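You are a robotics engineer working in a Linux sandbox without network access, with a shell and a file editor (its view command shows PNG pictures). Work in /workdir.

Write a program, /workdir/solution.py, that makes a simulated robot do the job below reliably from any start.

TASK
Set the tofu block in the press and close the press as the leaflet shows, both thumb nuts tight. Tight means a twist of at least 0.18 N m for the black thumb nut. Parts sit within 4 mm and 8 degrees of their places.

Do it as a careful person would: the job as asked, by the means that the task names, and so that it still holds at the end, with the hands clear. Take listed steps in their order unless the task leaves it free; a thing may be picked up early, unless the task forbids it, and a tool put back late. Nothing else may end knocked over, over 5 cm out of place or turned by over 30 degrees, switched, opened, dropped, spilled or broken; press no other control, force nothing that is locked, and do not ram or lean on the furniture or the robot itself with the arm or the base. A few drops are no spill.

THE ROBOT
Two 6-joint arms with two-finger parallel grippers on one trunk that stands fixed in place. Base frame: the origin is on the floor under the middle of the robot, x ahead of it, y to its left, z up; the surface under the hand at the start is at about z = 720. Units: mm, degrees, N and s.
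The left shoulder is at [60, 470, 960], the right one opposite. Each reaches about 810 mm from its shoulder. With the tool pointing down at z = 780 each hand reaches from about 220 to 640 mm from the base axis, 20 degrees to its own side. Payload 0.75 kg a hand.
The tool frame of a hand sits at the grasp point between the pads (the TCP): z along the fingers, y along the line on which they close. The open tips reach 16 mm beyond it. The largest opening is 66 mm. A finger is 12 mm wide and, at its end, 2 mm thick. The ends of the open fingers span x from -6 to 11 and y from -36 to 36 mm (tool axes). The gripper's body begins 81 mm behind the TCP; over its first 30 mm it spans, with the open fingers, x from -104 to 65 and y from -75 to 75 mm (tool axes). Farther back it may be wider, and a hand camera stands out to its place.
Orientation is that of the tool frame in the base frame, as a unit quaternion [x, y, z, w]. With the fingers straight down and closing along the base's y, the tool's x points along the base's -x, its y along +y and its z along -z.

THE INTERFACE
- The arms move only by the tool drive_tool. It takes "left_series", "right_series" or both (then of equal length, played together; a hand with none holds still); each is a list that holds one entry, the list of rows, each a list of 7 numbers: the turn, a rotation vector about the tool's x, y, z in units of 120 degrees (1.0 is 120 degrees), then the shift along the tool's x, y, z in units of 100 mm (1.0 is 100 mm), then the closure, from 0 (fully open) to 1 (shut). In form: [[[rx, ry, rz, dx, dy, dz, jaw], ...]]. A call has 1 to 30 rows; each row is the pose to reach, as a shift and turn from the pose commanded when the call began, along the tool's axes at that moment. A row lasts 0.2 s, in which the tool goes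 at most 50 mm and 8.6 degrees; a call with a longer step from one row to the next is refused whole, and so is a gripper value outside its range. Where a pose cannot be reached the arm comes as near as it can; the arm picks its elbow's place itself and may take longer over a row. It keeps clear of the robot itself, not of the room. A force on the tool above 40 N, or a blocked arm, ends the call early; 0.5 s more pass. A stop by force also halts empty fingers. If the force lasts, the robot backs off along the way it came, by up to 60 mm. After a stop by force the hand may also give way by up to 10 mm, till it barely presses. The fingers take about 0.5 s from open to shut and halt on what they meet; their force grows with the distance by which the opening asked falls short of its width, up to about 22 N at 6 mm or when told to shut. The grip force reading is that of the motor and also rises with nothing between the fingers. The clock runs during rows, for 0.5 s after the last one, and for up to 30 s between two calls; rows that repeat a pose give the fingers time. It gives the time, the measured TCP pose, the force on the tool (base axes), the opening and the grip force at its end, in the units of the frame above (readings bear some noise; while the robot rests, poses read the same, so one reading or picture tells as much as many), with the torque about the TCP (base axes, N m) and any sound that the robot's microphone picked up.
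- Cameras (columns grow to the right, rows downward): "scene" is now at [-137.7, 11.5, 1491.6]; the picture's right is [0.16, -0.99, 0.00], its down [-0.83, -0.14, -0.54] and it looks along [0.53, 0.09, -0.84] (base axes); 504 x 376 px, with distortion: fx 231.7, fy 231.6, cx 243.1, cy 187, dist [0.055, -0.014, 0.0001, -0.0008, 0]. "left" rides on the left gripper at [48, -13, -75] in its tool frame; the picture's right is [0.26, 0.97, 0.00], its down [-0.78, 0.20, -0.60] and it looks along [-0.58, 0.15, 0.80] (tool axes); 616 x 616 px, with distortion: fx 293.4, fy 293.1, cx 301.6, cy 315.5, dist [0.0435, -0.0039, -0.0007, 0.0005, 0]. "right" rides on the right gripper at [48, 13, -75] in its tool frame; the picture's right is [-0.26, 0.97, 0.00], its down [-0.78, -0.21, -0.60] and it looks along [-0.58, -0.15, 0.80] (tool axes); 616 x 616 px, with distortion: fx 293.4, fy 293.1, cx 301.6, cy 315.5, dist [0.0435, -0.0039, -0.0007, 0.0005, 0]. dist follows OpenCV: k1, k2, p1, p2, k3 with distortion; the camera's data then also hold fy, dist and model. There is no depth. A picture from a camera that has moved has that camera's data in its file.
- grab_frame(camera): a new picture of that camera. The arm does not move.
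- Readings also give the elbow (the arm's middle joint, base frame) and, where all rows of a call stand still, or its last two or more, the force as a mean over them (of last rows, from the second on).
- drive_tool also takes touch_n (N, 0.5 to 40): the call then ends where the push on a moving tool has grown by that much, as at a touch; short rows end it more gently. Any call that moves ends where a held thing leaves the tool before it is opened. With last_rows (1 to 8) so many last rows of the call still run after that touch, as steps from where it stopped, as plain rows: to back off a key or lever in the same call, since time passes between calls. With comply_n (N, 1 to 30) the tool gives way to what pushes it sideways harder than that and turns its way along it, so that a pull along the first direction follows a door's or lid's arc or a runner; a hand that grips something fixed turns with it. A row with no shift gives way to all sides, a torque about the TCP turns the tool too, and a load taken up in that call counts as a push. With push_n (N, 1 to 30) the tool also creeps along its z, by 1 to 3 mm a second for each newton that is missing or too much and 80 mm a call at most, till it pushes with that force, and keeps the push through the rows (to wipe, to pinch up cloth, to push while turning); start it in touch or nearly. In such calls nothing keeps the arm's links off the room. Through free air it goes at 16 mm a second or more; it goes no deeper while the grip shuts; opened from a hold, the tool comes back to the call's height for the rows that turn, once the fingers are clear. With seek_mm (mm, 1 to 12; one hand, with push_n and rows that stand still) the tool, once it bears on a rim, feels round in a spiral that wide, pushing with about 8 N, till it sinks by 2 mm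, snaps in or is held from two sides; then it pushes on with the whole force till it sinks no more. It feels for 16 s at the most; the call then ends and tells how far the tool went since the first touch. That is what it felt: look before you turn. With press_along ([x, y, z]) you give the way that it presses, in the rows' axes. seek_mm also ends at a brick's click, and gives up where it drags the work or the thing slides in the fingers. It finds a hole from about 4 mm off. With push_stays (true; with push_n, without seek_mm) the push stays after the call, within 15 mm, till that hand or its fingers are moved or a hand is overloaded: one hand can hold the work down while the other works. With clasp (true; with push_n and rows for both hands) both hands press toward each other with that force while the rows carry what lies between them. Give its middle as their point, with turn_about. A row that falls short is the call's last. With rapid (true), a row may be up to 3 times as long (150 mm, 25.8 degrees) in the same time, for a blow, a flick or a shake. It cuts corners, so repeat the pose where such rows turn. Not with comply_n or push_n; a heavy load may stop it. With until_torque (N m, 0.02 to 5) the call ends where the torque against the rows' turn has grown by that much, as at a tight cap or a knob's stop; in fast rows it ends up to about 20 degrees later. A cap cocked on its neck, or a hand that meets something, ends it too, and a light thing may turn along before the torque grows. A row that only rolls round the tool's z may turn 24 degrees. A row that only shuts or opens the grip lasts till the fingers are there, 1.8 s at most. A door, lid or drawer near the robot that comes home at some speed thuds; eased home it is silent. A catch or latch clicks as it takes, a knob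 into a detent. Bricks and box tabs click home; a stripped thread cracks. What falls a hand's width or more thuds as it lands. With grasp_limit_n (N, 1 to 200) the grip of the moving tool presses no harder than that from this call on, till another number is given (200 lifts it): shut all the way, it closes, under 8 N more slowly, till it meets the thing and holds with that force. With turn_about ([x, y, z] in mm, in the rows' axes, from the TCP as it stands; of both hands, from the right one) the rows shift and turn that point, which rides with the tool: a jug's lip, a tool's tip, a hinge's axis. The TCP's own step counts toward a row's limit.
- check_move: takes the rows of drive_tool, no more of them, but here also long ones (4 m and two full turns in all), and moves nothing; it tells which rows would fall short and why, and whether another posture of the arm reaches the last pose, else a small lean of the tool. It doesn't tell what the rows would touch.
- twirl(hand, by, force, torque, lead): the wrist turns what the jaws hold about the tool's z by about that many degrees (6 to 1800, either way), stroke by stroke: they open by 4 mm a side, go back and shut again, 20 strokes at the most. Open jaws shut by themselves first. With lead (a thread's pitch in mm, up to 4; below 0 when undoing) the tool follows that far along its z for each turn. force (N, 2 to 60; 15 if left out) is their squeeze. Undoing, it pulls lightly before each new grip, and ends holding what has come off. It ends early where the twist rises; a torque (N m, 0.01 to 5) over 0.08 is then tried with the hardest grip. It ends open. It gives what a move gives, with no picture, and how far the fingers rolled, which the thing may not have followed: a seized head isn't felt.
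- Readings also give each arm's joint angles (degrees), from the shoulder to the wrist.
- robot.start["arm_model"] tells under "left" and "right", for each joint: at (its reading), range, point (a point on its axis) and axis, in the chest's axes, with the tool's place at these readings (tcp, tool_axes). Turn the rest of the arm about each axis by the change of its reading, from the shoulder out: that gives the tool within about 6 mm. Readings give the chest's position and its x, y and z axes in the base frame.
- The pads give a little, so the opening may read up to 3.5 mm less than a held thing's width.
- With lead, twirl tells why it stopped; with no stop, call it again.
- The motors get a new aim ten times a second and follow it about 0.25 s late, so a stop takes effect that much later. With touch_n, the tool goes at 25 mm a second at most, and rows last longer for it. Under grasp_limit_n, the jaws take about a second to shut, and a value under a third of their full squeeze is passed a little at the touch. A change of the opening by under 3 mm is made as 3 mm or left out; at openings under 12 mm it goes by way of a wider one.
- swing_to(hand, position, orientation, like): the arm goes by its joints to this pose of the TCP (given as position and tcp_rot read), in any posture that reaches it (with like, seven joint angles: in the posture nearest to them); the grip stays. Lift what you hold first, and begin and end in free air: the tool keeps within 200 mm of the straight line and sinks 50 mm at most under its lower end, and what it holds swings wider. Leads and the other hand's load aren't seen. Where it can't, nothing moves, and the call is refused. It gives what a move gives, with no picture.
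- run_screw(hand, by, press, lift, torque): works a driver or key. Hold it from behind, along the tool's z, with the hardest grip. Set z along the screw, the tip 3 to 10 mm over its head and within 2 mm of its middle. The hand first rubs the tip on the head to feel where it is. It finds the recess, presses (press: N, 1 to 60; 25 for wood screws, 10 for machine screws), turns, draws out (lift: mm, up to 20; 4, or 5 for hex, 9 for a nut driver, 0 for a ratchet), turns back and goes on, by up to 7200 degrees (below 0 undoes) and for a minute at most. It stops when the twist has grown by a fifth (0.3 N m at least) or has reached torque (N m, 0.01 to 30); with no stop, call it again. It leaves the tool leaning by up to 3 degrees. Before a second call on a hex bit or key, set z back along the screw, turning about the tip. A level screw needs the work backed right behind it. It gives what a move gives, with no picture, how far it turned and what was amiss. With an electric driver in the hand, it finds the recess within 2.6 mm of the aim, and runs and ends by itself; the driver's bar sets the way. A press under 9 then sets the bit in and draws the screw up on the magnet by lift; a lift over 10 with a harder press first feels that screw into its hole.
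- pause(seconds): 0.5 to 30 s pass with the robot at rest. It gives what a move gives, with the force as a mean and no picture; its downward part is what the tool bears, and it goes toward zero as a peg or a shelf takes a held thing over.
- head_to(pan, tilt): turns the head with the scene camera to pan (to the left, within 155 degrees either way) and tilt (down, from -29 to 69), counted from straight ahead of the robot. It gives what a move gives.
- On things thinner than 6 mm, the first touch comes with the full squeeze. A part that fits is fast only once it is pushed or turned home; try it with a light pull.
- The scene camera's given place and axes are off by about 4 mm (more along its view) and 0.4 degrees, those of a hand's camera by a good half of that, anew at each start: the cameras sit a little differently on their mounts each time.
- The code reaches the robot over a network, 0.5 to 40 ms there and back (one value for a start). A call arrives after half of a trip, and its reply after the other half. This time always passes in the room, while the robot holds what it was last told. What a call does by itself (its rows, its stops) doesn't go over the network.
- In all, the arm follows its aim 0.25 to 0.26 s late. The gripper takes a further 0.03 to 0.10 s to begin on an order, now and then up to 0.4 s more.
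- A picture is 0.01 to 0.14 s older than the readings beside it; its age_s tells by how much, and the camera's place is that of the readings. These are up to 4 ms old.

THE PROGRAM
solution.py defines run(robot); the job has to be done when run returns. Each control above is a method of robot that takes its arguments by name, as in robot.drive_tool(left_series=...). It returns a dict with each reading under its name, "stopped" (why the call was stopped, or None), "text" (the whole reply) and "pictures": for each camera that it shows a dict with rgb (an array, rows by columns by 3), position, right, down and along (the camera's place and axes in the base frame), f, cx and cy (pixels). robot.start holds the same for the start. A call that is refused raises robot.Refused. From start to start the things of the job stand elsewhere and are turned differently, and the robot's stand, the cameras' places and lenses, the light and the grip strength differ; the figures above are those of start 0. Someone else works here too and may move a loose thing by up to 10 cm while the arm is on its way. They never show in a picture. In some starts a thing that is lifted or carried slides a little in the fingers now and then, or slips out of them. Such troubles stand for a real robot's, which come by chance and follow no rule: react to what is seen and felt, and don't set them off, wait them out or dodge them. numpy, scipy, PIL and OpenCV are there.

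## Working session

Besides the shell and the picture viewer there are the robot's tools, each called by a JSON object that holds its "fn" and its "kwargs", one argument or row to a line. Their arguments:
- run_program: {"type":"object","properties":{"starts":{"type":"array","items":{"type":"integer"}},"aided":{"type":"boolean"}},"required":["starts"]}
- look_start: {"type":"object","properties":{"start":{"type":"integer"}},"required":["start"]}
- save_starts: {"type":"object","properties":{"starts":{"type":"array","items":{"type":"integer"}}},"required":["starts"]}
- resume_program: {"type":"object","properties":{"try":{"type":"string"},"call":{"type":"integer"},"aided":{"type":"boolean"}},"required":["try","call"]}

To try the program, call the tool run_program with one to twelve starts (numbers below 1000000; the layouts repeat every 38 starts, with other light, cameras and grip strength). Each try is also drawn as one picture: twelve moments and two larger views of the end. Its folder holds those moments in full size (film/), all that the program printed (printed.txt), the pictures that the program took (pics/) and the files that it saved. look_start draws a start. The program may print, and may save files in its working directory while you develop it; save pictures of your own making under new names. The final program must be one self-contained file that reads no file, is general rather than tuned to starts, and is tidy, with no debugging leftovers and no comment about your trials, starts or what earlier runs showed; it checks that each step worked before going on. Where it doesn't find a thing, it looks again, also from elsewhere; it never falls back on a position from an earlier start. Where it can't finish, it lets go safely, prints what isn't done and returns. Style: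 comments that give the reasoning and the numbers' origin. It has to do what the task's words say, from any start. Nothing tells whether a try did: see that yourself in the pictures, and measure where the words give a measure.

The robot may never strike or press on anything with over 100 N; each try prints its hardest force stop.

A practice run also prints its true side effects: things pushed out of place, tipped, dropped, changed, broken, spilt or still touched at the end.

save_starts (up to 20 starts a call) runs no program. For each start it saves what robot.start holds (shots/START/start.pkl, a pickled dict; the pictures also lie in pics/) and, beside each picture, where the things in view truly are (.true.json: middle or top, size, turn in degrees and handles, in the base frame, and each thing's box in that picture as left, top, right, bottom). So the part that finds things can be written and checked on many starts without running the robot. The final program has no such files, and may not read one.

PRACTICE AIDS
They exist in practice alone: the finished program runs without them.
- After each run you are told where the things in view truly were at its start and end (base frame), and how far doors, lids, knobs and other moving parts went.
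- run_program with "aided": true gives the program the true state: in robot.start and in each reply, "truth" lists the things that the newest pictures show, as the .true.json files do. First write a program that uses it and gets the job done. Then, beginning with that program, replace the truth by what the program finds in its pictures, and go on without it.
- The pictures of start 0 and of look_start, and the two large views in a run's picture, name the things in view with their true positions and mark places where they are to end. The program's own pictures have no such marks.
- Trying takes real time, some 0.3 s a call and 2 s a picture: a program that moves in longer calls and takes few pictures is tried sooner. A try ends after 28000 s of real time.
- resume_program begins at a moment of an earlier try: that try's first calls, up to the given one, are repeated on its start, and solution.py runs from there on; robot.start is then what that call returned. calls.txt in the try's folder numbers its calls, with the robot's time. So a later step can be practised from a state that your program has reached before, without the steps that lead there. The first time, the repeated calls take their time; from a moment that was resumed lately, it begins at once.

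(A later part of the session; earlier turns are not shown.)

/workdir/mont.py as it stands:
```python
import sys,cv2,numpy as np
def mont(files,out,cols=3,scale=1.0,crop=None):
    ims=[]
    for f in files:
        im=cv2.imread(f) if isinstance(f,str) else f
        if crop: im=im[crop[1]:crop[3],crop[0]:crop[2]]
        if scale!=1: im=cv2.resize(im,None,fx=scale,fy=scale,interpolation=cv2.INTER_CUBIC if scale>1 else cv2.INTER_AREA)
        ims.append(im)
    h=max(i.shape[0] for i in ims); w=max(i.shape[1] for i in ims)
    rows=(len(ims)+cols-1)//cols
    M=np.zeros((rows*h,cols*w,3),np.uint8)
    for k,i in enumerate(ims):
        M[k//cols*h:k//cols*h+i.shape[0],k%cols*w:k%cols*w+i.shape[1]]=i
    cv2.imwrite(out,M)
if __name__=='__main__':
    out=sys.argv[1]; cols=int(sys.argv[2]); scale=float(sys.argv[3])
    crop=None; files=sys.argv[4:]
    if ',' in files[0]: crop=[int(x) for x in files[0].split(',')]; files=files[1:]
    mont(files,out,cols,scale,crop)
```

View /workdir/v/a.png

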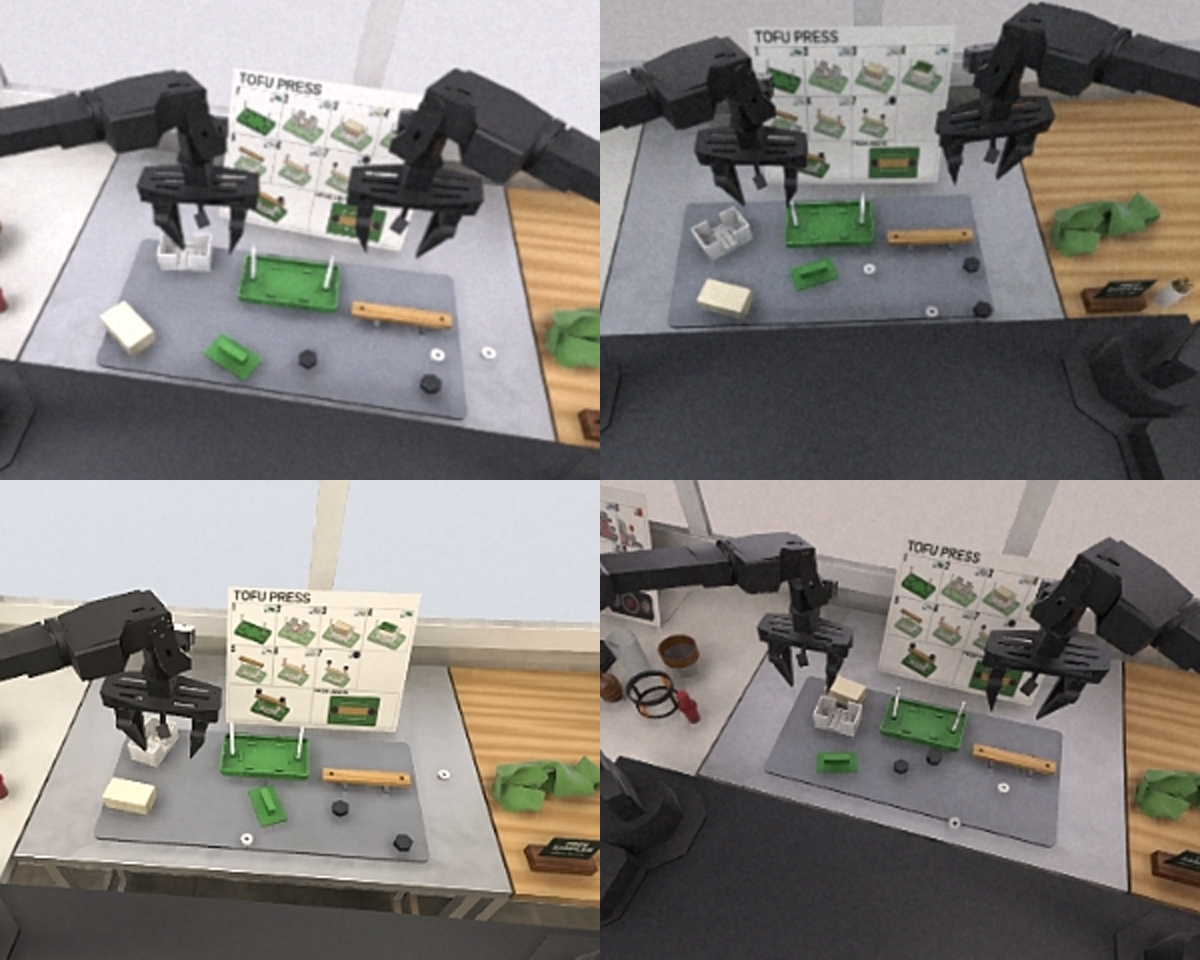

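View /workdir/v/b.png

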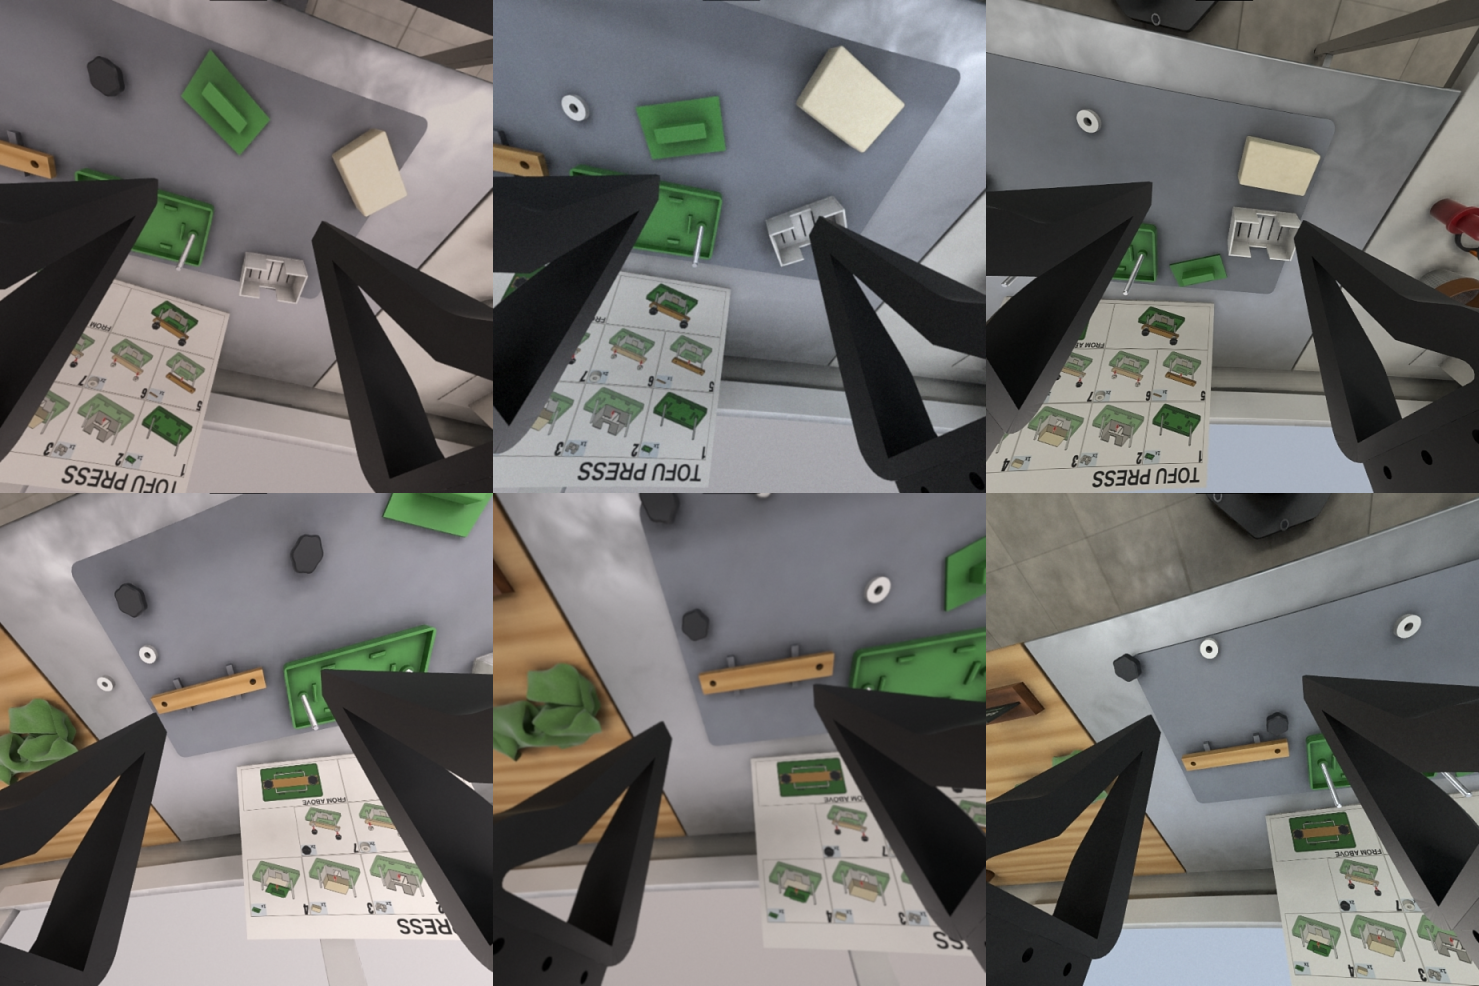

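```bash
cd /workdir; cat > lib0.py <<'E'
import numpy as np, cv2, pickle, time
from scipy.spatial.transform import Rotation as Rot
DOWN = np.diag([-1.0, 1.0, -1.0])
def Rz(d): return Rot.from_euler('z', d, degrees=True).as_matrix()
def Ry(d): return Rot.from_euler('y', d, degrees=True).as_matrix()
def Rx(d): return Rot.from_euler('x', d, degrees=True).as_matrix()
class Arm:
    def __init__(s, robot, side):
        s.robot, s.side, s.jaw = robot, side, 0.0
        s.take(robot.start)
        s.cp, s.cR = s.p.copy(), s.R.copy()
    def take(s, r):
        s.r = r
        s.p = np.array(r[s.side + '_position'], float)
        s.R = Rot.from_quat(r[s.side + '_tcp_rot']).as_matrix()
    def rows(s, p, R, jaw, step, hold):
        d = s.cR.T @ (np.asarray(p, float) - s.cp)
        w = Rot.from_matrix(s.cR.T @ R).as_rotvec(degrees=True)
        n = int(max(1, np.ceil(np.linalg.norm(d) / step), np.ceil(np.linalg.norm(w) / 8.0)))
        out = [[*(w * k / n / 120), *(d * k / n / 100), jaw] for k in range(1, n + 1)]
        return [[float(x) for x in r] for r in out + [out[-1]] * hold]
    def go(s, p=None, R=None, jaw=None, step=40, hold=1, **kw):
        p = s.cp if p is None else np.asarray(p, float)
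        R = s.cR if R is None else R
        if jaw is not None: s.jaw = jaw
        rows = s.rows(p, R, s.jaw, step, hold)
        r = s.robot.drive_tool(**{s.side + '_series': [rows]}, **kw)
        s.cp, s.cR = p.copy(), R.copy()
        s.take(r)
        e = Rot.from_matrix(s.R @ s.cR.T).as_rotvec(degrees=True)
        print(s.side, 't', r['time_s'], 'cmd', np.round(s.cp, 1), 'err', np.round(s.p - s.cp, 1), np.round(e, 1), 'F', r[s.side + '_force'], 'M', r[s.side + '_moment'], 'open', r[s.side + '_opening'], r[s.side + '_grip_force'], 'stop', r['stopped'])
        return r
E
cat lib0.py > solution.py; cat >> solution.py <<'E'
def run(robot):
    L, R = Arm(robot, 'left'), Arm(robot, 'right')
    print([k for k in robot.start.keys()])
    print(dir(robot))
    log = []
    def snap(a):
        t=time.time()
        r = robot.grab_frame(camera=a.side); log.append(r)
        print('snap', time.time()-t, r.keys(), r['text'])
    r = L.go([300, 350, 1000], DOWN); print(r['text'], r['pictures'].keys(), r.keys())
    r = R.go([520, 0, 930], Ry(-45) @ DOWN); snap(R)
    r = R.go([560, 0, 930], Ry(-45) @ DOWN); snap(R)
    r = R.go([560, 70, 930], Ry(-45) @ DOWN); snap(R)
    r = R.go([560, -70, 930], Ry(-45) @ DOWN); snap(R)
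    r = R.go([560, 0, 870], Ry(-45) @ DOWN); snap(R)
    r = R.go([520, 20, 900], DOWN); snap(R)
    r = R.go([480, 20, 860], DOWN); snap(R)
    r = R.go([437, -205, 830], DOWN); snap(R)
    r = R.go([330, -260, 800], DOWN); snap(R)
    r = R.go([260, -255, 790], Ry(-30) @ DOWN); snap(R)
    r = R.go([330, -255, 900], DOWN)
    r = L.go([526, 248, 850], DOWN); snap(L)
    r = L.go([490, 248, 830], DOWN); snap(L)
    r = L.go([300, 106, 830], DOWN); snap(L)
    pickle.dump(log, open('log.pkl', 'wb'))
E
```

```text
(no output)
```

{"fn": "run_program", "kwargs": {
  "starts": [0],
  "aided": true
}}

```text
start 0: the program ran to its end; ended at 24 s after 28 calls; force stops 0; side effects: none; picture: runs/004_start0/film.png
truly, at the start (base frame, mm): press basket middle [526.0, 248.0, 752.0], turned 97.0 degrees; tofu block middle [319.0, 313.0, 747.0], turned 51.0 degrees; pressing plate middle [298.0, 106.0, 743.0], turned -117.0 degrees; cross bar middle [437.0, -205.0, 745.0], turned -90.0 degrees; white collar middle [387.0, -370.0, 725.0], turned -101.0 degrees; white collar middle [361.0, -273.0, 734.0], turned 171.0 degrees; black thumb nut middle [309.0, -34.0, 740.0], turned -139.0 degrees; black thumb nut middle [294.0, -255.0, 740.0], turned -162.0 degrees; grey prep board middle [407.0, 20.0, 729.0], turned -90.0 degrees; tofu press base middle [487.0, 20.0, 782.0], turned -90.0 degrees
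truly, at the end (base frame, mm): press basket middle [526.0, 248.0, 752.0], turned 97.0 degrees; tofu block middle [319.0, 313.0, 747.0], turned 51.0 degrees; pressing plate middle [298.0, 106.0, 743.0], turned -117.0 degrees; cross bar middle [399.0, -266.0, 741.0], turned -76.0 degrees; white collar middle [387.0, -370.0, 725.0], turned -101.0 degrees; white collar middle [360.0, -272.0, 734.0], turned 172.0 degrees; black thumb nut middle [309.0, -34.0, 740.0], turned -139.0 degrees; black thumb nut middle [294.0, -255.0, 740.0], turned -162.0 degrees; grey prep board middle [407.0, 20.0, 729.0], turned -90.0 degrees; tofu press base middle [525.0, -46.0, 782.0], turned -114.0 degrees; green napkin middle [471.0, -605.0, 738.0], its own corners [[543.0, -727.0, 721.0], [516.0, -637.0, 721.0], [410.0, -557.0, 722.0], [541.0, -621.0, 721.0]], 21% lying open; black sign middle [268.0, -565.0, 762.0], turned -90.0 degrees; sign foot middle [267.0, -565.0, 731.0], turned -90.0 degrees; toothpick cup middle [267.0, -670.0, 755.0], turned 90.0 degrees; tofu press leaflet middle [745.0, -13.0, 853.0], turned -96.0 degrees
taken', 'truth', 'pictures']) taken
right t 7.9 cmd [560. -70. 930.] err [ -3.1 -61.2 -16.3] [-0.8  1.5 -0.1] F [3.6, 3.4, -0.5] M [-0.04, 0.02, -0.06] open 65.9 0.0 stop None
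snap 1.6453454494476318 dict_keys(['stopped', 'text', 'taken', 'truth', 'pictures']) taken
right t 9.3 cmd [560.   0. 870.] err [ -1.4 -63.4   0.9] [ 0.4  0.2 -0.1] F [-3.0, -3.9, 1.2] M [0.06, 0.04, 0.09] open 65.9 0.0 stop None
snap 1.7858734130859375 dict_keys(['stopped', 'text', 'taken', 'truth', 'pictures']) taken
right t 10.9 cmd [520.  20. 900.] err [  9.9 -69.5  -6.8] [  0.5 -15.2   0. ] F [-3.3, -2.9, -0.3] M [-0.01, -0.07, -0.04] open 65.9 0.0 stop None
snap 2.9322853088378906 dict_keys(['stopped', 'text', 'taken', 'truth', 'pictures']) taken
right t 12.1 cmd [480.  20. 860.] err [ 20.3 -74.4 -39.2] [ -1.  -13.4   0.1] F [4.6, 5.8, -0.9] M [-0.04, 0.09, 0.0] open 65.9 0.1 stop None
snap 2.288536548614502 dict_keys(['stopped', 'text', 'taken', 'truth', 'pictures']) taken
right t 14.1 cmd [ 437. -205.  830.] err [ 28.7 -69.2 -39.6] [  0.1 -13.8  -0.1] F [3.4, 0.9, -1.6] M [-0.05, 0.06, -0.02] open 65.9 0.0 stop None
snap 1.8266866207122803 dict_keys(['stopped', 'text', 'taken', 'truth', 'pictures']) taken
right t 15.7 cmd [ 330. -260.  800.] err [ 52.2 -61.2 -45.9] [  2.2 -17.   -0.7] F [1.2, -0.3, 15.5] M [0.6, -0.23, -0.04] open 65.9 0.1 stop None
snap 2.027604579925537 dict_keys(['stopped', 'text', 'taken', 'truth', 'pictures']) taken
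right t 16.6 cmd [ 260. -255.  790.] err [112.7 -72.2 -43.4] [ 1.1 12.4 -0.4] F [1.7, -0.6, 1.3] M [0.0, -0.07, -0.05] open 65.9 0.1 stop None
snap 2.5887954235076904 dict_keys(['stopped', 'text', 'taken', 'truth', 'pictures']) taken
right t 18.4 cmd [ 330. -255.  900.] err [131.6 -72.6 -63.7] [ 0.7 13.1  0.3] F [-3.0, -0.2, 0.4] M [-0.03, -0.07, -0.02] open 65.9 0.0 stop None
left t 20.8 cmd [526. 248. 850.] err [-2.  -2.1  1.4] [-0.3  0.2 -0.1] F [-4.1, 1.6, 0.0] M [-0.03, -0.03, 0.02] open 65.9 0.1 stop None
snap 1.9448742866516113 dict_keys(['stopped', 'text', 'taken', 'truth', 'pictures']) taken
left t 22.0 cmd [490. 248. 830.] err [ -2.8   1.1 -13.9] [0.5 1.9 0. ] F [4.0, -1.2, -0.6] M [0.08, 0.07, -0.02] open 65.9 0.0 stop None
snap 2.004622459411621 dict_keys(['stopped', 'text', 'taken', 'truth', 'pictures']) taken
left t 24.0 cmd [300. 106. 830.] err [-0.7  4.6 -9.6] [1.  0.8 0.1] F [1.8, -3.5, -0.6] M [0.01, 0.09, 0.0] open 65.9 0.0 stop None
snap 1.7854485511779785 dict_keys(['stopped', 'text', 'taken', 'truth', 'pictures']) taken
```

```bash
cd /workdir; ls runs/004_start0 runs/004_start0/*/; cat runs/004_start0/printed.txt | cut -c1-600 | head -60; cat runs/004_start0/calls.txt | cut -c1-300
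```

```text
runs/004_start0:
calls.txt
film
film.png
log.pkl
pics
printed.txt
solution.py

runs/004_start0/film/:
00_0s.png
01_0s.png
02_5s.png
03_5s.png
04_11s.png
05_11s.png
06_17s.png
07_17s.png
08_22s.png
09_22s.png
10_24s.png
11_24s.png

runs/004_start0/pics/:
000_left.json
000_left.png
000_right.json
000_right.png
000_scene.json
000_scene.png
003_right.json
003_right.png
006_right.json
006_right.png
008_right.json
008_right.png
010_right.json
010_right.png
012_right.json
012_right.png
015_right.json
015_right.png
017_right.json
017_right.png
019_right.json
019_right.png
021_right.json
021_right.png
024_right.json
024_right.png
027_left.json
027_left.png
030_left.json
030_left.png
032_left.json
032_left.png
['stopped', 'text', 'time_s', 'left_position', 'left_tcp_rot', 'left_force', 'left_moment', 'left_opening', 'left_grip_force', 'left_joint angles', 'left_elbow', 'right_position', 'right_tcp_rot', 'right_force', 'right_moment', 'right_opening', 'right_grip_force', 'right_joint angles', 'right_elbow', 'chest position', 'chest axes', 'head pan, tilt', 'truth', 'pictures', 'arm_model']
['Refused', '__class__', '__delattr__', '__dict__', '__dir__', '__doc__', '__eq__', '__firstlineno__', '__format__', '__ge__', '__getattr__', '__getattribute__', '__getstate__', '__gt__', '__hash__', '__init__', '__init_subclass__', '__le__', '__lt__', '__module__', '__ne__', '__new__', '__reduce__', '__reduce_ex__', '__repr__', '__setattr__', '__sizeof__', '__static_attributes__', '__str__', '__subclasshook__', '__weakref__', '_answer', '_n', 'start']
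left t 2.0 cmd [ 300.  350. 1000.] err [-1.5 -0.1 -2.8] [-0.1  0.8  0. ] F [2.1, -1.2, 0.5] M [0.07, 0.05, 0.03] open 65.9 0.1 stop None
time_s: 2.0
left_position: [298.5, 349.9, 997.2]
left_tcp_rot: [0.0, 1.0, -0.001, -0.007]
left_force: [2.1, -1.2, 0.5]
left_moment: [0.07, 0.05, 0.03]
left_opening: 65.9
left_grip_force: 0.1
left_joint angles: [26.4, -15.5, 0.0, 118.6, 0.4, 77.6, 26.2]
left_elbow: [40.0, 480.0, 1264.9]
right_position: [335.4, -114.4, 1032.0]
right_tcp_rot: [0.0, 1.0, -0.004, -0.002]
right_force: [1.3, 1.5, 0.4]
right_moment: [-0.07, 0.03, 0.04]
right_opening: 65.9
right_grip_force: 0.1
right_joint angles: [52.3, 18.5, 0.0, 70.3, 0.0, 91.8, 52.2]
right_elbow: [152.9, -350.1, 1225.8]
left joints allow a turn about the tool's z of: [200.0, -150.0]
chest position: [-0.0, 0.0, 959.8]
chest axes: [[1.0, 0.0, 0.0], [0.0, 1.0, 0.0], [0.0, 0.0, 1.0]]
head pan, tilt: [9.4, 57.4] dict_keys([]) dict_keys(['stopped', 'text', 'time_s', 'left_position', 'left_tcp_rot', 'left_force', 'left_moment', 'left_opening', 'left_grip_force', 'left_joint angles', 'left_elbow', 'right_position', 'right_tcp_rot', 'right_force', 'right_moment', 'right_opening', 'right_grip_force', 'right_joint angles', 'right_elbow', "left joints allow a turn about the tool's z of", 'chest position', 'chest axes', 'head pan, tilt', 'truth', 'pictures'])
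right t 4.1 cmd [520.   0. 930.] err [-1.1 -2.6  2.1] [ 0.1  0.3 -0.3] F [-1.7, -3.9, 1.1] M [-0.02, 0.05, -0.04] open 65.9 0.0 stop None
snap 1.5611240863800049 dict_keys(['stopped', 'text', 'taken', 'truth', 'pictures']) taken
right t 5.1 cmd [560.   0. 930.] err [-3.2  1.1  1.6] [ 0.3 -0.   0.1] F [-3.4, -5.5, -0.3] M [0.03, -0.04, 0.04] open 65.9 0.0 stop None
snap 2.2519261837005615 dict_keys(['stopped', 'text', 'taken', 'truth', 'pictures']) taken
right t 6.0 cmd [560.  70. 930.] err [ -2.  -63.5   0.8] [ 0.2 -0.  -0.3] F [-1.3, -3.3, 0.4] M [0.01, -0.06, 0.0] open 65.9 0.1 stop None
snap 1.7424848079681396 dict_keys(['stopped', 'text', 'taken', 'truth', 'pictures']) taken
right t 7.9 cmd [560. -70. 930.] err [ -3.1 -61.2 -16.3] [-0.8  1.5 -0.1] F [3.6, 3.4, -0.5] M [-0.04, 0.02, -0.06] open 65.9 0.0 stop None
snap 1.6453454494476318 dict_keys(['stopped', 'text', 'taken', 'truth', 'pictures']) taken
right t 9.3 cmd [560.   0. 870.] err [ -1.4 -63.4   0.9] [ 0.4  0.2 -0.1] F [-3.0, -3.9, 1.2] M [0.06, 0.04, 0.09] open 65.9 0.0 stop None
snap 1.7858734130859375 dict_keys(['stopped', 'text', 'taken', 'truth', 'pictures']) taken
right t 10.9 cmd [520.  20. 900.] err [  9.9 -69.5  -6.8] [  0.5 -15.2   0. ] F [-3.3, -2.9, -0.3] M [-0.01, -0.07, -0.04] open 65.9 0.0 stop None
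snap 2.9322853088378906 dict_keys(['stopped', 'text', 'taken', 'truth', 'pictures']) taken
right t 12.1 cmd [480.  20. 860.] err [ 20.3 -74.4 -39.2] [ -1.  -13.4   0.1] F [4.6, 5.8, -0.9] M [-0.04, 0.09, 0.0] open 65.9 0.1 stop None
snap 2.288536548614502 dict_keys(['stopped', 'text', 'taken', 'truth', 'pictures']) taken
right t 14.1 cmd [ 437. -205.  830.] err [ 28.7 -69.2 -39.6] [  0.1 -13.8  -0.1] F [3.4, 0.9, -1.6] M [-0.05, 0.06, -0.02] open 65.9 0.0 stop None
snap 1.8266866207122803 dict_keys(['stopped', 'text', 'taken', 'truth', 'pictures']) taken
right t 15.7 cmd [ 330. -260.  800.] err [ 52.2 -61.2 -45.9] [  2.2 -17.   -0.7] F [1.2, -0.3, 15.5] M [0.6, -0.23, -0.04] open 65.9 0.1 stop None
snap 2.027604579925537 dict_keys(['stopped', 'text', 'taken', 'truth', 'pictures']) taken
right t 16.6 cmd [ 260. -255.  790.] err [112.7 -72.2 -43.4] [ 1.1 12.4 -0.4] F [1.7, -0.6, 1.3] M [0.0, -0.07, -0.05] open 65.9 0.1 stop None
snap 2.5887954235076904 dict_keys(['stopped', 'text', 'taken', 'truth', 'pictures']) taken
right t 18.4 cmd [ 330. -255.  900.] err [131.6 -72.6 -63.7] [ 0.7 13.1  0.3] F [-3.0, -0.2, 0.4] M [-0.03, -0.07, -0.02] open 65.9 0.0 stop None
left t 20.8 cmd [526. 248. 850.] err [-2.  -2.1  1.4] [-0.3  0.2 -0.1] F [-4.1, 1.6, 0.0] M [-0.03, -0.03, 0.02] open 65.9 0.1 stop None
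snap 1.9448742866516113 dict_keys(['stopped', 'text', 'taken', 'truth', 'pictures']) taken
left t 22.0 cmd [490. 248. 830.] err [ -2.8   1.1 -13.9] [0.5 1.9 0. ] F [4.0, -1.2, -0.6] M [0.08, 0.07, -0.02] open 65.9 0.0 stop None
snap 2.004622459411621 dict_keys(['stopped', 'text', 'taken', 'truth', 'pictures']) taken
left t 24.0 cmd [300. 106. 830.] err [-0.7  4.6 -9.6] [1.  0.8 0.1] F [1.8, -3.5, -0.6] M [0.01, 0.09, 0.0] open 65.9 0.0 stop None
snap 1.7854485511779785 dict_keys(['stopped', 'text', 'taken', 'truth', 'pictures']) taken
1 2.0 s drive_tool
2 4.1 s drive_tool
3 4.1 s grab_frame
4 5.1 s drive_tool
5 5.1 s grab_frame
6 6.0 s drive_tool
7 6.1 s grab_frame
8 7.9 s drive_tool
9 7.9 s grab_frame
10 9.3 s drive_tool
11 9.3 s grab_frame
12 10.9 s drive_tool
13 10.9 s grab_frame
14 12.1 s drive_tool
15 12.1 s grab_frame
16 14.1 s drive_tool
17 14.1 s grab_frame
18 15.7 s drive_tool
19 15.7 s grab_frame
20 16.6 s drive_tool
21 16.6 s grab_frame
22 18.4 s drive_tool
23 20.8 s drive_tool
24 20.8 s grab_frame
25 22.0 s drive_tool
26 22.0 s grab_frame
27 24.0 s drive_tool
28 24.0 s grab_frame
```

View /workdir/runs/004_start0/film.png

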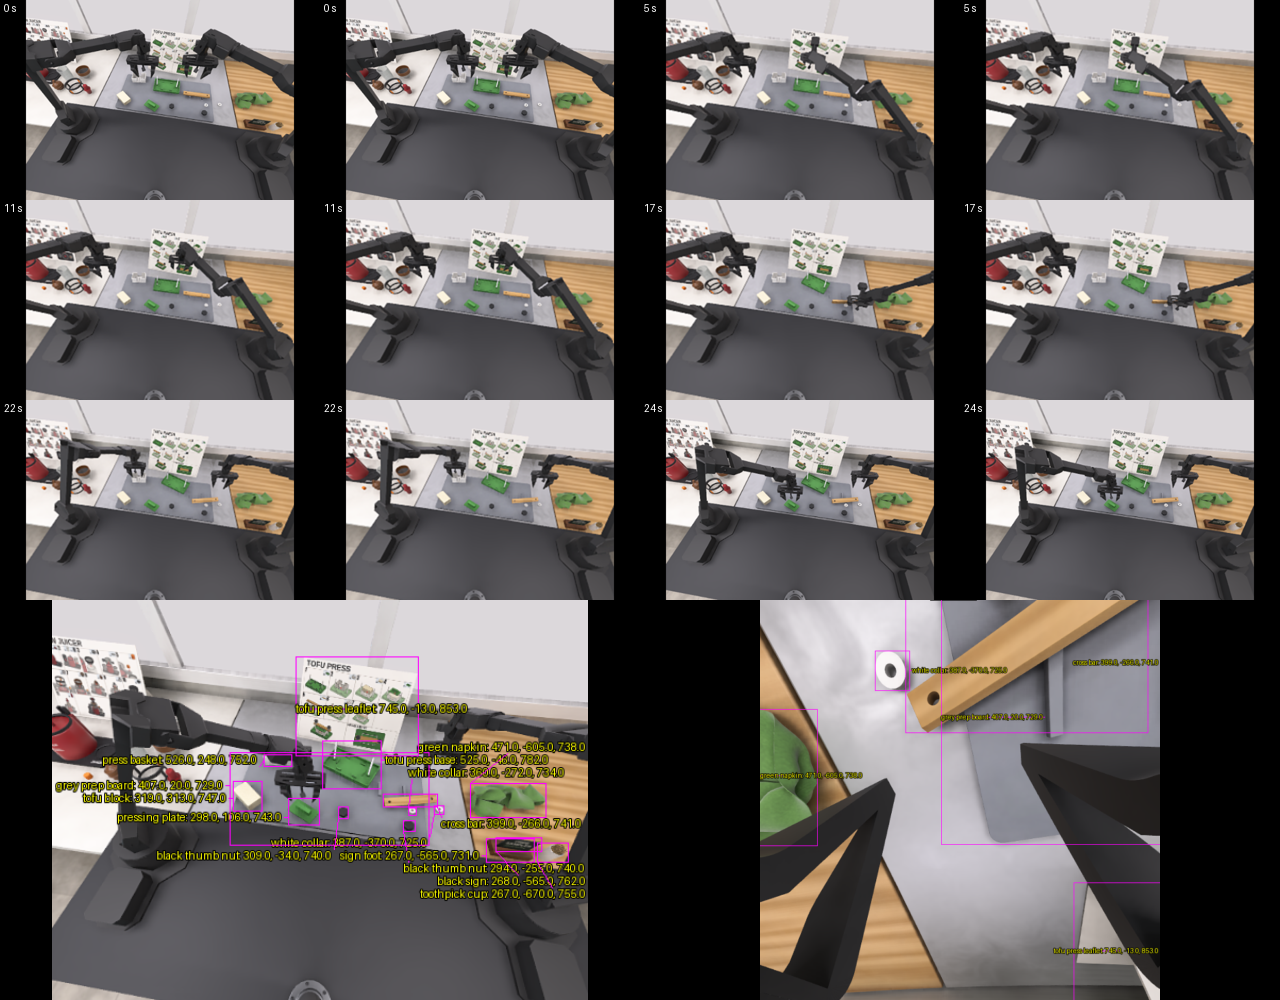

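```bash
cd /workdir; python3 - <<'E'
import cv2
from mont import mont
P='runs/004_start0/pics/'
ims=[cv2.rotate(cv2.imread(P+f),cv2.ROTATE_180) for f in ['003_right.png','006_right.png','008_right.png','010_right.png','012_right.png','015_right.png']]
mont(ims,'v/a.png',3,1)
ims=[cv2.rotate(cv2.imread(P+f),cv2.ROTATE_180) for f in ['017_right.png','019_right.png','021_right.png','027_left.png','030_left.png','032_left.png']]
mont(ims,'v/b.png',3,1)
E
```

```text
(no output)
```

View /workdir/v/a.png

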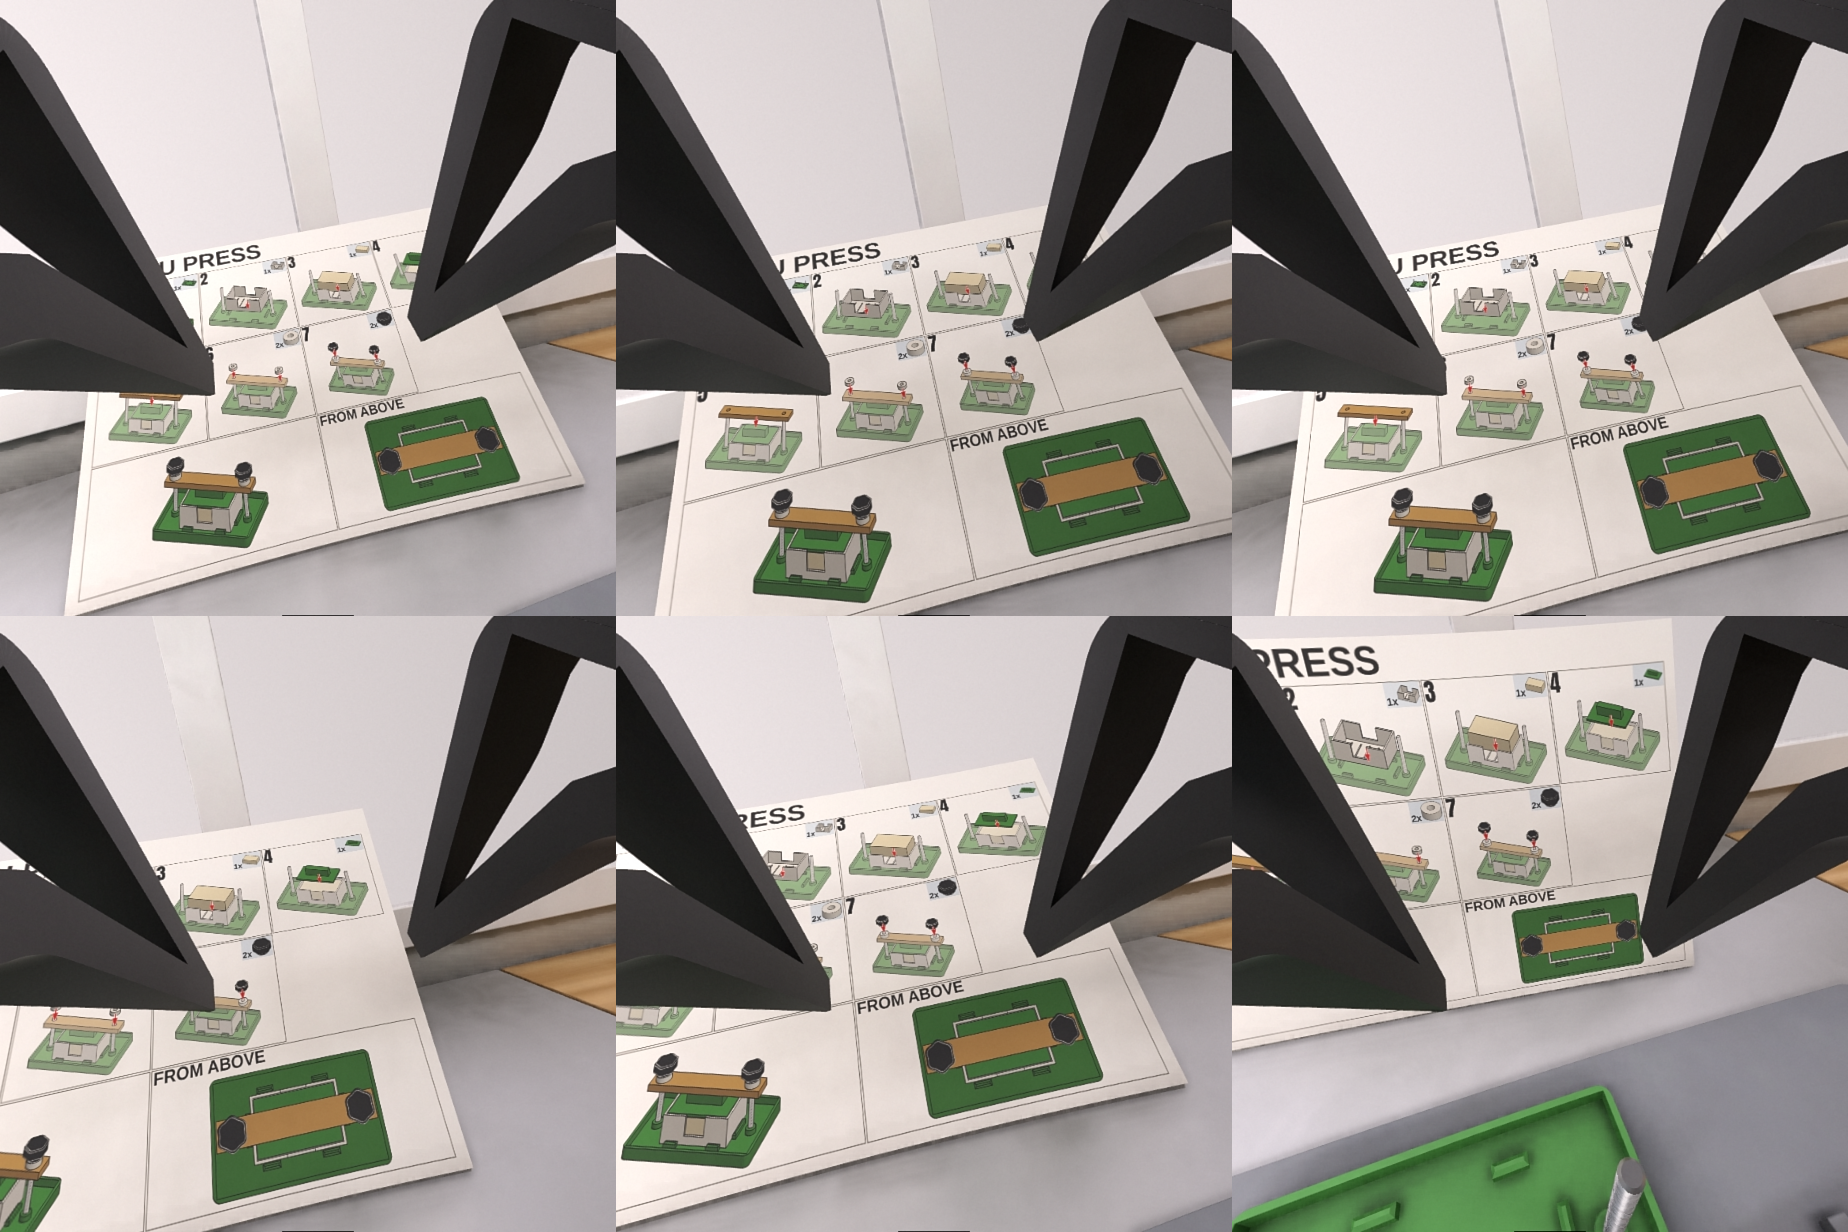

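View /workdir/v/b.png

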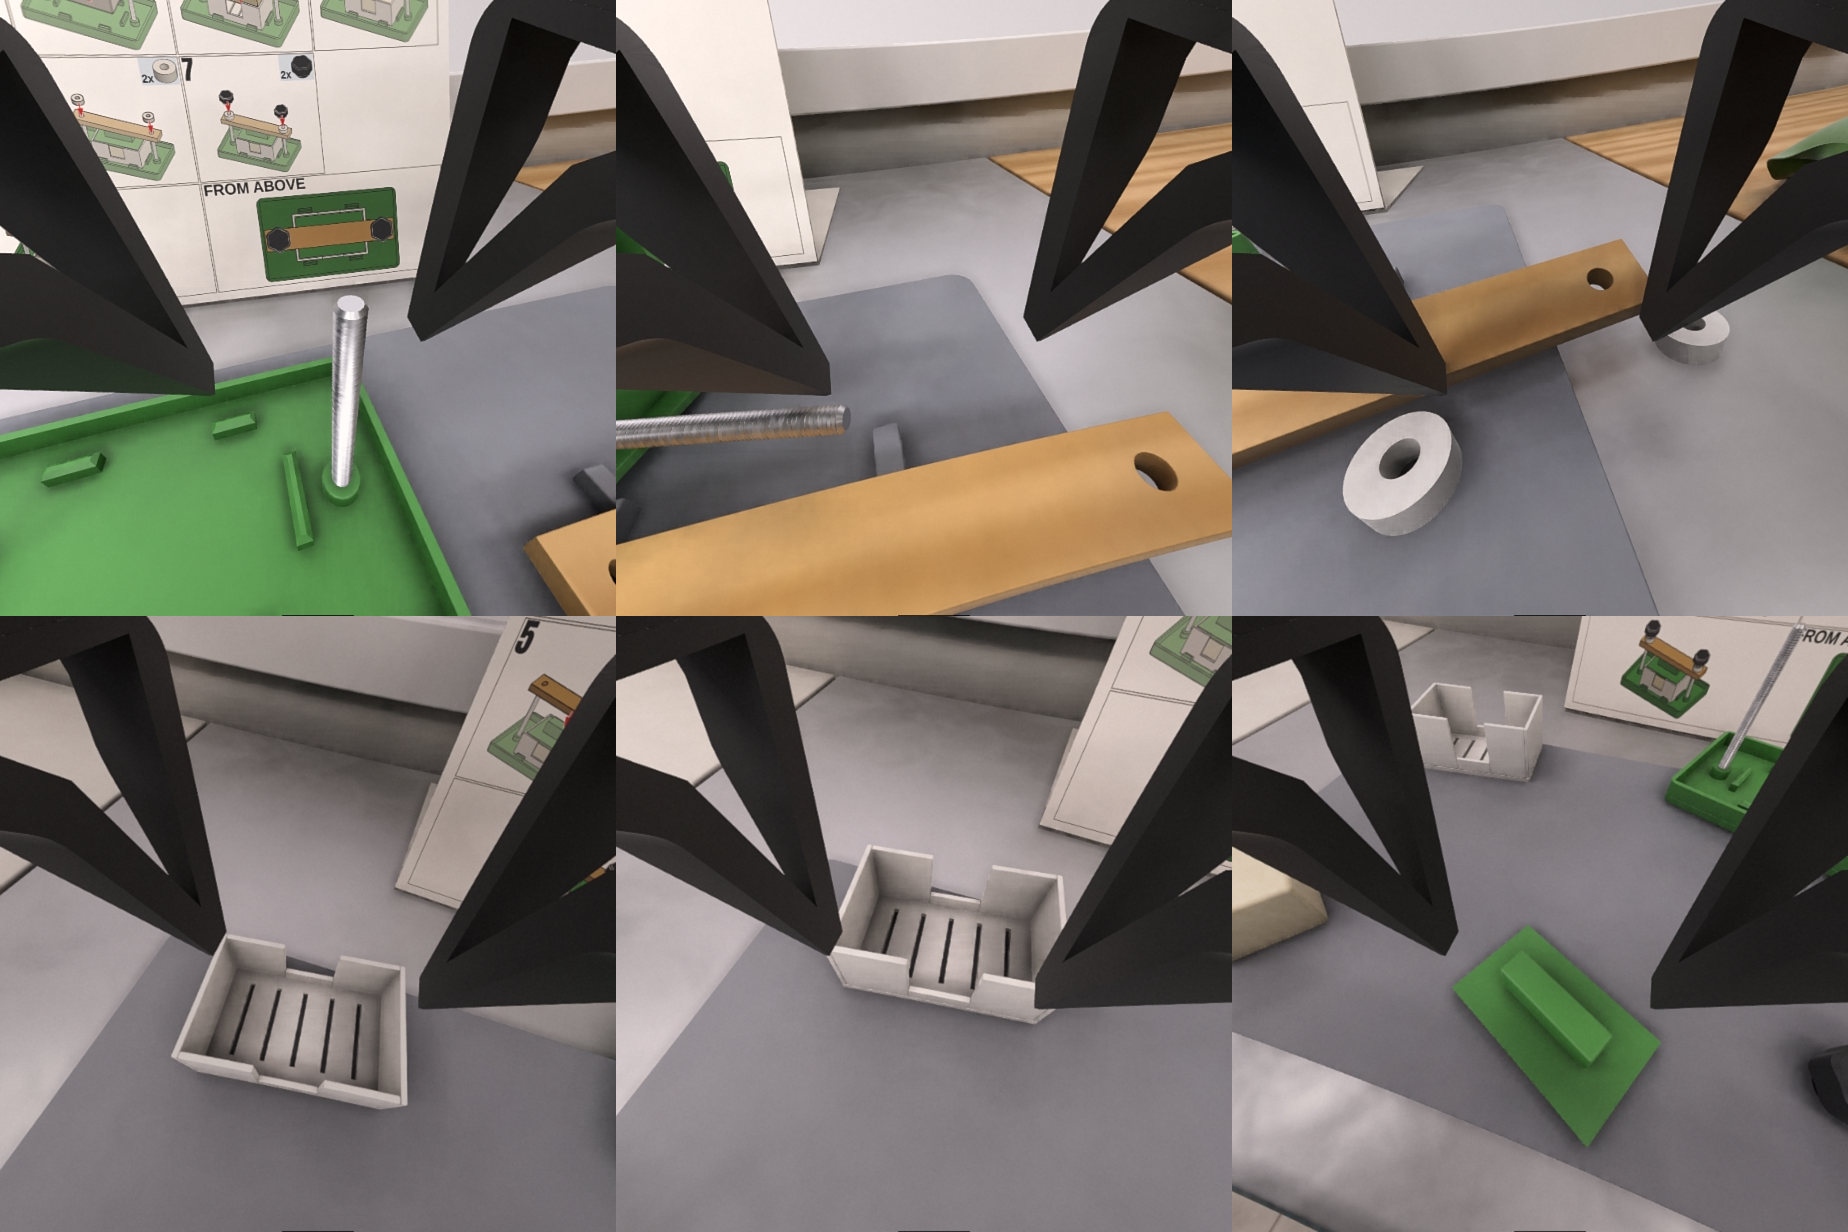

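```bash
cd /workdir; python3 - <<'E'
import cv2
from mont import mont
P='runs/004_start0/pics/'
def c(f,b,s): 
    im=cv2.rotate(cv2.imread(P+f),cv2.ROTATE_180)[b[1]:b[3],b[0]:b[2]]
    return cv2.resize(im,None,fx=s,fy=s,interpolation=cv2.INTER_CUBIC)
mont([c('006_right.png',(120,470,300,610),4),c('010_right.png',(200,425,400,595),3.5),c('015_right.png',(70,50,440,190),2.2),c('006_right.png',(70,320,430,480),2.2)],'v/a.png',2,1)
E
```

```text
(no output)
```

View /workdir/v/a.png

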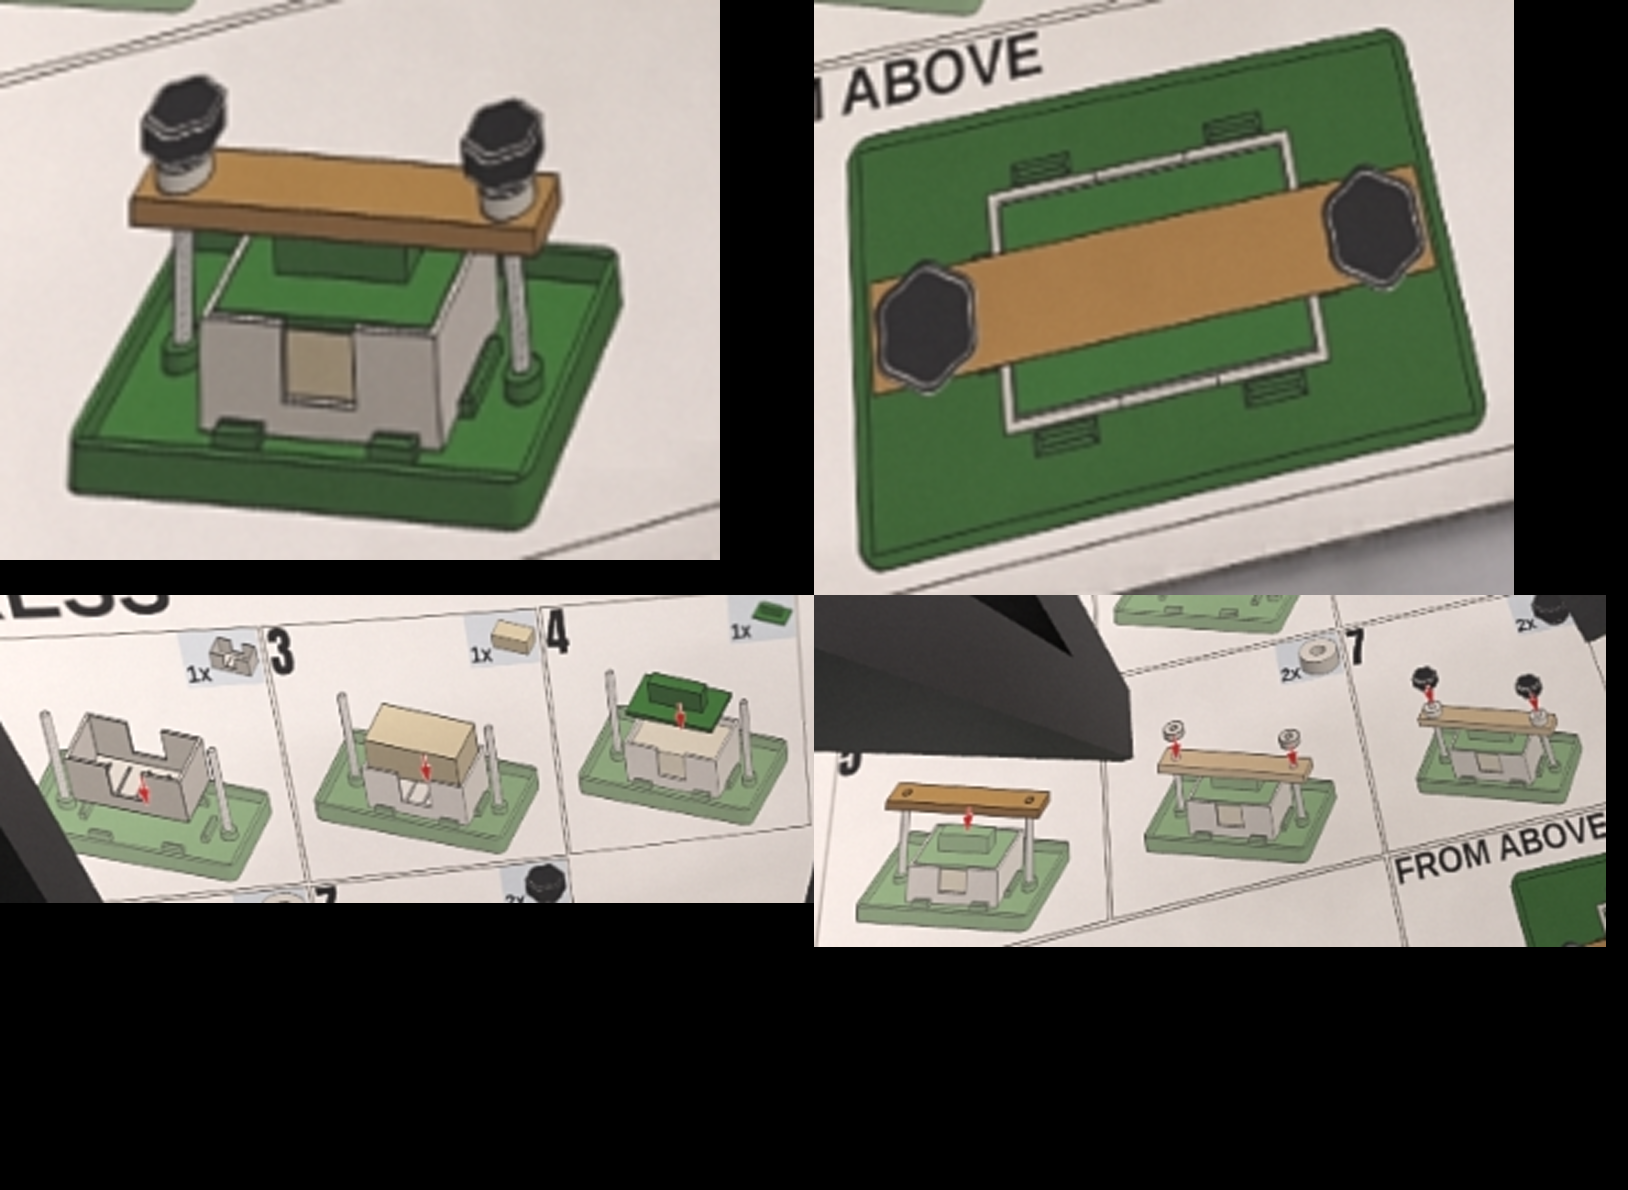

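```bash
cd /workdir; python3 - <<'E'
import pickle,numpy as np
from scipy.spatial.transform import Rotation as Rot
np.set_printoptions(precision=2,suppress=True,linewidth=200)
for s in [0,3,5,13]:
    d=pickle.load(open(f'shots/{s}/start.pkl','rb'))
    for side in ['left','right']:
        m=d['arm_model'][side]
        P=np.array(m['point']);A=np.array(m['axis']);at=np.array(m['at'])
        # go to zero
        R=np.eye(3);t=np.zeros(3); out=[]
        for i in range(7):
            if i==2: continue
            out.append((R@P[i]+t,R@A[i]))
            Ri=Rot.from_rotvec(A[i]/np.linalg.norm(A[i])*np.radians(-at[i])).as_matrix()
            t=R@(P[i]-Ri@P[i])+t; R=R@Ri
        print(s,side,d['chest position'])
        if s in(0,3):
            for p,a in out: print('  ',p,a)
        print('  tcp',R@m['tcp']+t,(R@np.array(m['tool_axes']).T).T.ravel())
E
```

```text
0 left [-0.0, 0.0, 959.8]
   [ 60. 470. -48.] [ 0.  0. -1.]
   [ 60. 470.  -0.] [0. 1. 0.]
   [119.57 470.03 300.03] [ 0.  1. -0.]
   [119.53 470.01 500.04] [-0.  0. -1.]
   [119.61 470.03 600.02] [0. 1. 0.]
   [119.66 469.99 704.73] [ 0. -0. -1.]
  tcp [119.6  470.   799.74] [ 1. -0.  0.  0.  1. -0. -0.  0.  1.]
0 right [-0.0, 0.0, 959.8]
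   [  60.  -470.   -48.1] [0. 0. 1.]
   [  60. -470.    0.] [-0.  1.  0.]
   [ 119.55 -469.96  300.05] [-0.  1. -0.]
   [ 119.61 -469.95  500.06] [-0.  0.  1.]
   [ 119.54 -470.05  600.02] [-0.  1. -0.]
   [ 119.55 -470.02  704.82] [ 0. -0.  1.]
  tcp [ 119.45 -470.    799.83] [ 1.  0.  0. -0.  1. -0. -0. -0.  1.]
3 left [-0.2, 0.0, 960.0]
   [ 60. 470. -48.] [ 0.  0. -1.]
   [ 60. 470.   0.] [-0.  1.  0.]
   [119.55 470.   299.98] [-0.  1.  0.]
   [119.56 470.03 499.99] [ 0.  0. -1.]
   [119.52 469.98 599.99] [-0.  1.  0.]
   [119.49 469.96 704.7 ] [ 0. -0. -1.]
  tcp [119.37 470.02 799.71] [ 1. -0.  0.  0.  1. -0. -0.  0.  1.]
3 right [-0.2, 0.0, 960.0]
   [  60.  -470.   -48.1] [0. 0. 1.]
   [  60. -470.    0.] [0. 1. 0.]
   [ 119.53 -470.06  299.98] [0. 1. 0.]
   [ 119.51 -470.03  499.97] [-0.  0.  1.]
   [ 119.48 -469.99  600.  ] [-0.  1. -0.]
   [ 119.54 -470.02  704.71] [ 0. -0.  1.]
  tcp [ 119.44 -470.05  799.72] [ 1.  0.  0. -0.  1.  0. -0. -0.  1.]
5 left [0.0, 0.0, 960.0]
  tcp [119.43 470.   799.82] [ 1. -0.  0.  0.  1. -0. -0.  0.  1.]
5 right [0.0, 0.0, 960.0]
  tcp [ 119.57 -470.01  799.65] [ 1.  0.  0. -0.  1.  0. -0. -0.  1.]
13 left [0.0, -0.0, 959.9]
  tcp [119.51 469.98 799.84] [ 1. -0.  0.  0.  1.  0. -0. -0.  1.]
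13 right [0.0, -0.0, 959.9]
  tcp [ 119.42 -470.06  799.62] [ 1.  0.  0. -0.  1.  0. -0. -0.  1.]
```

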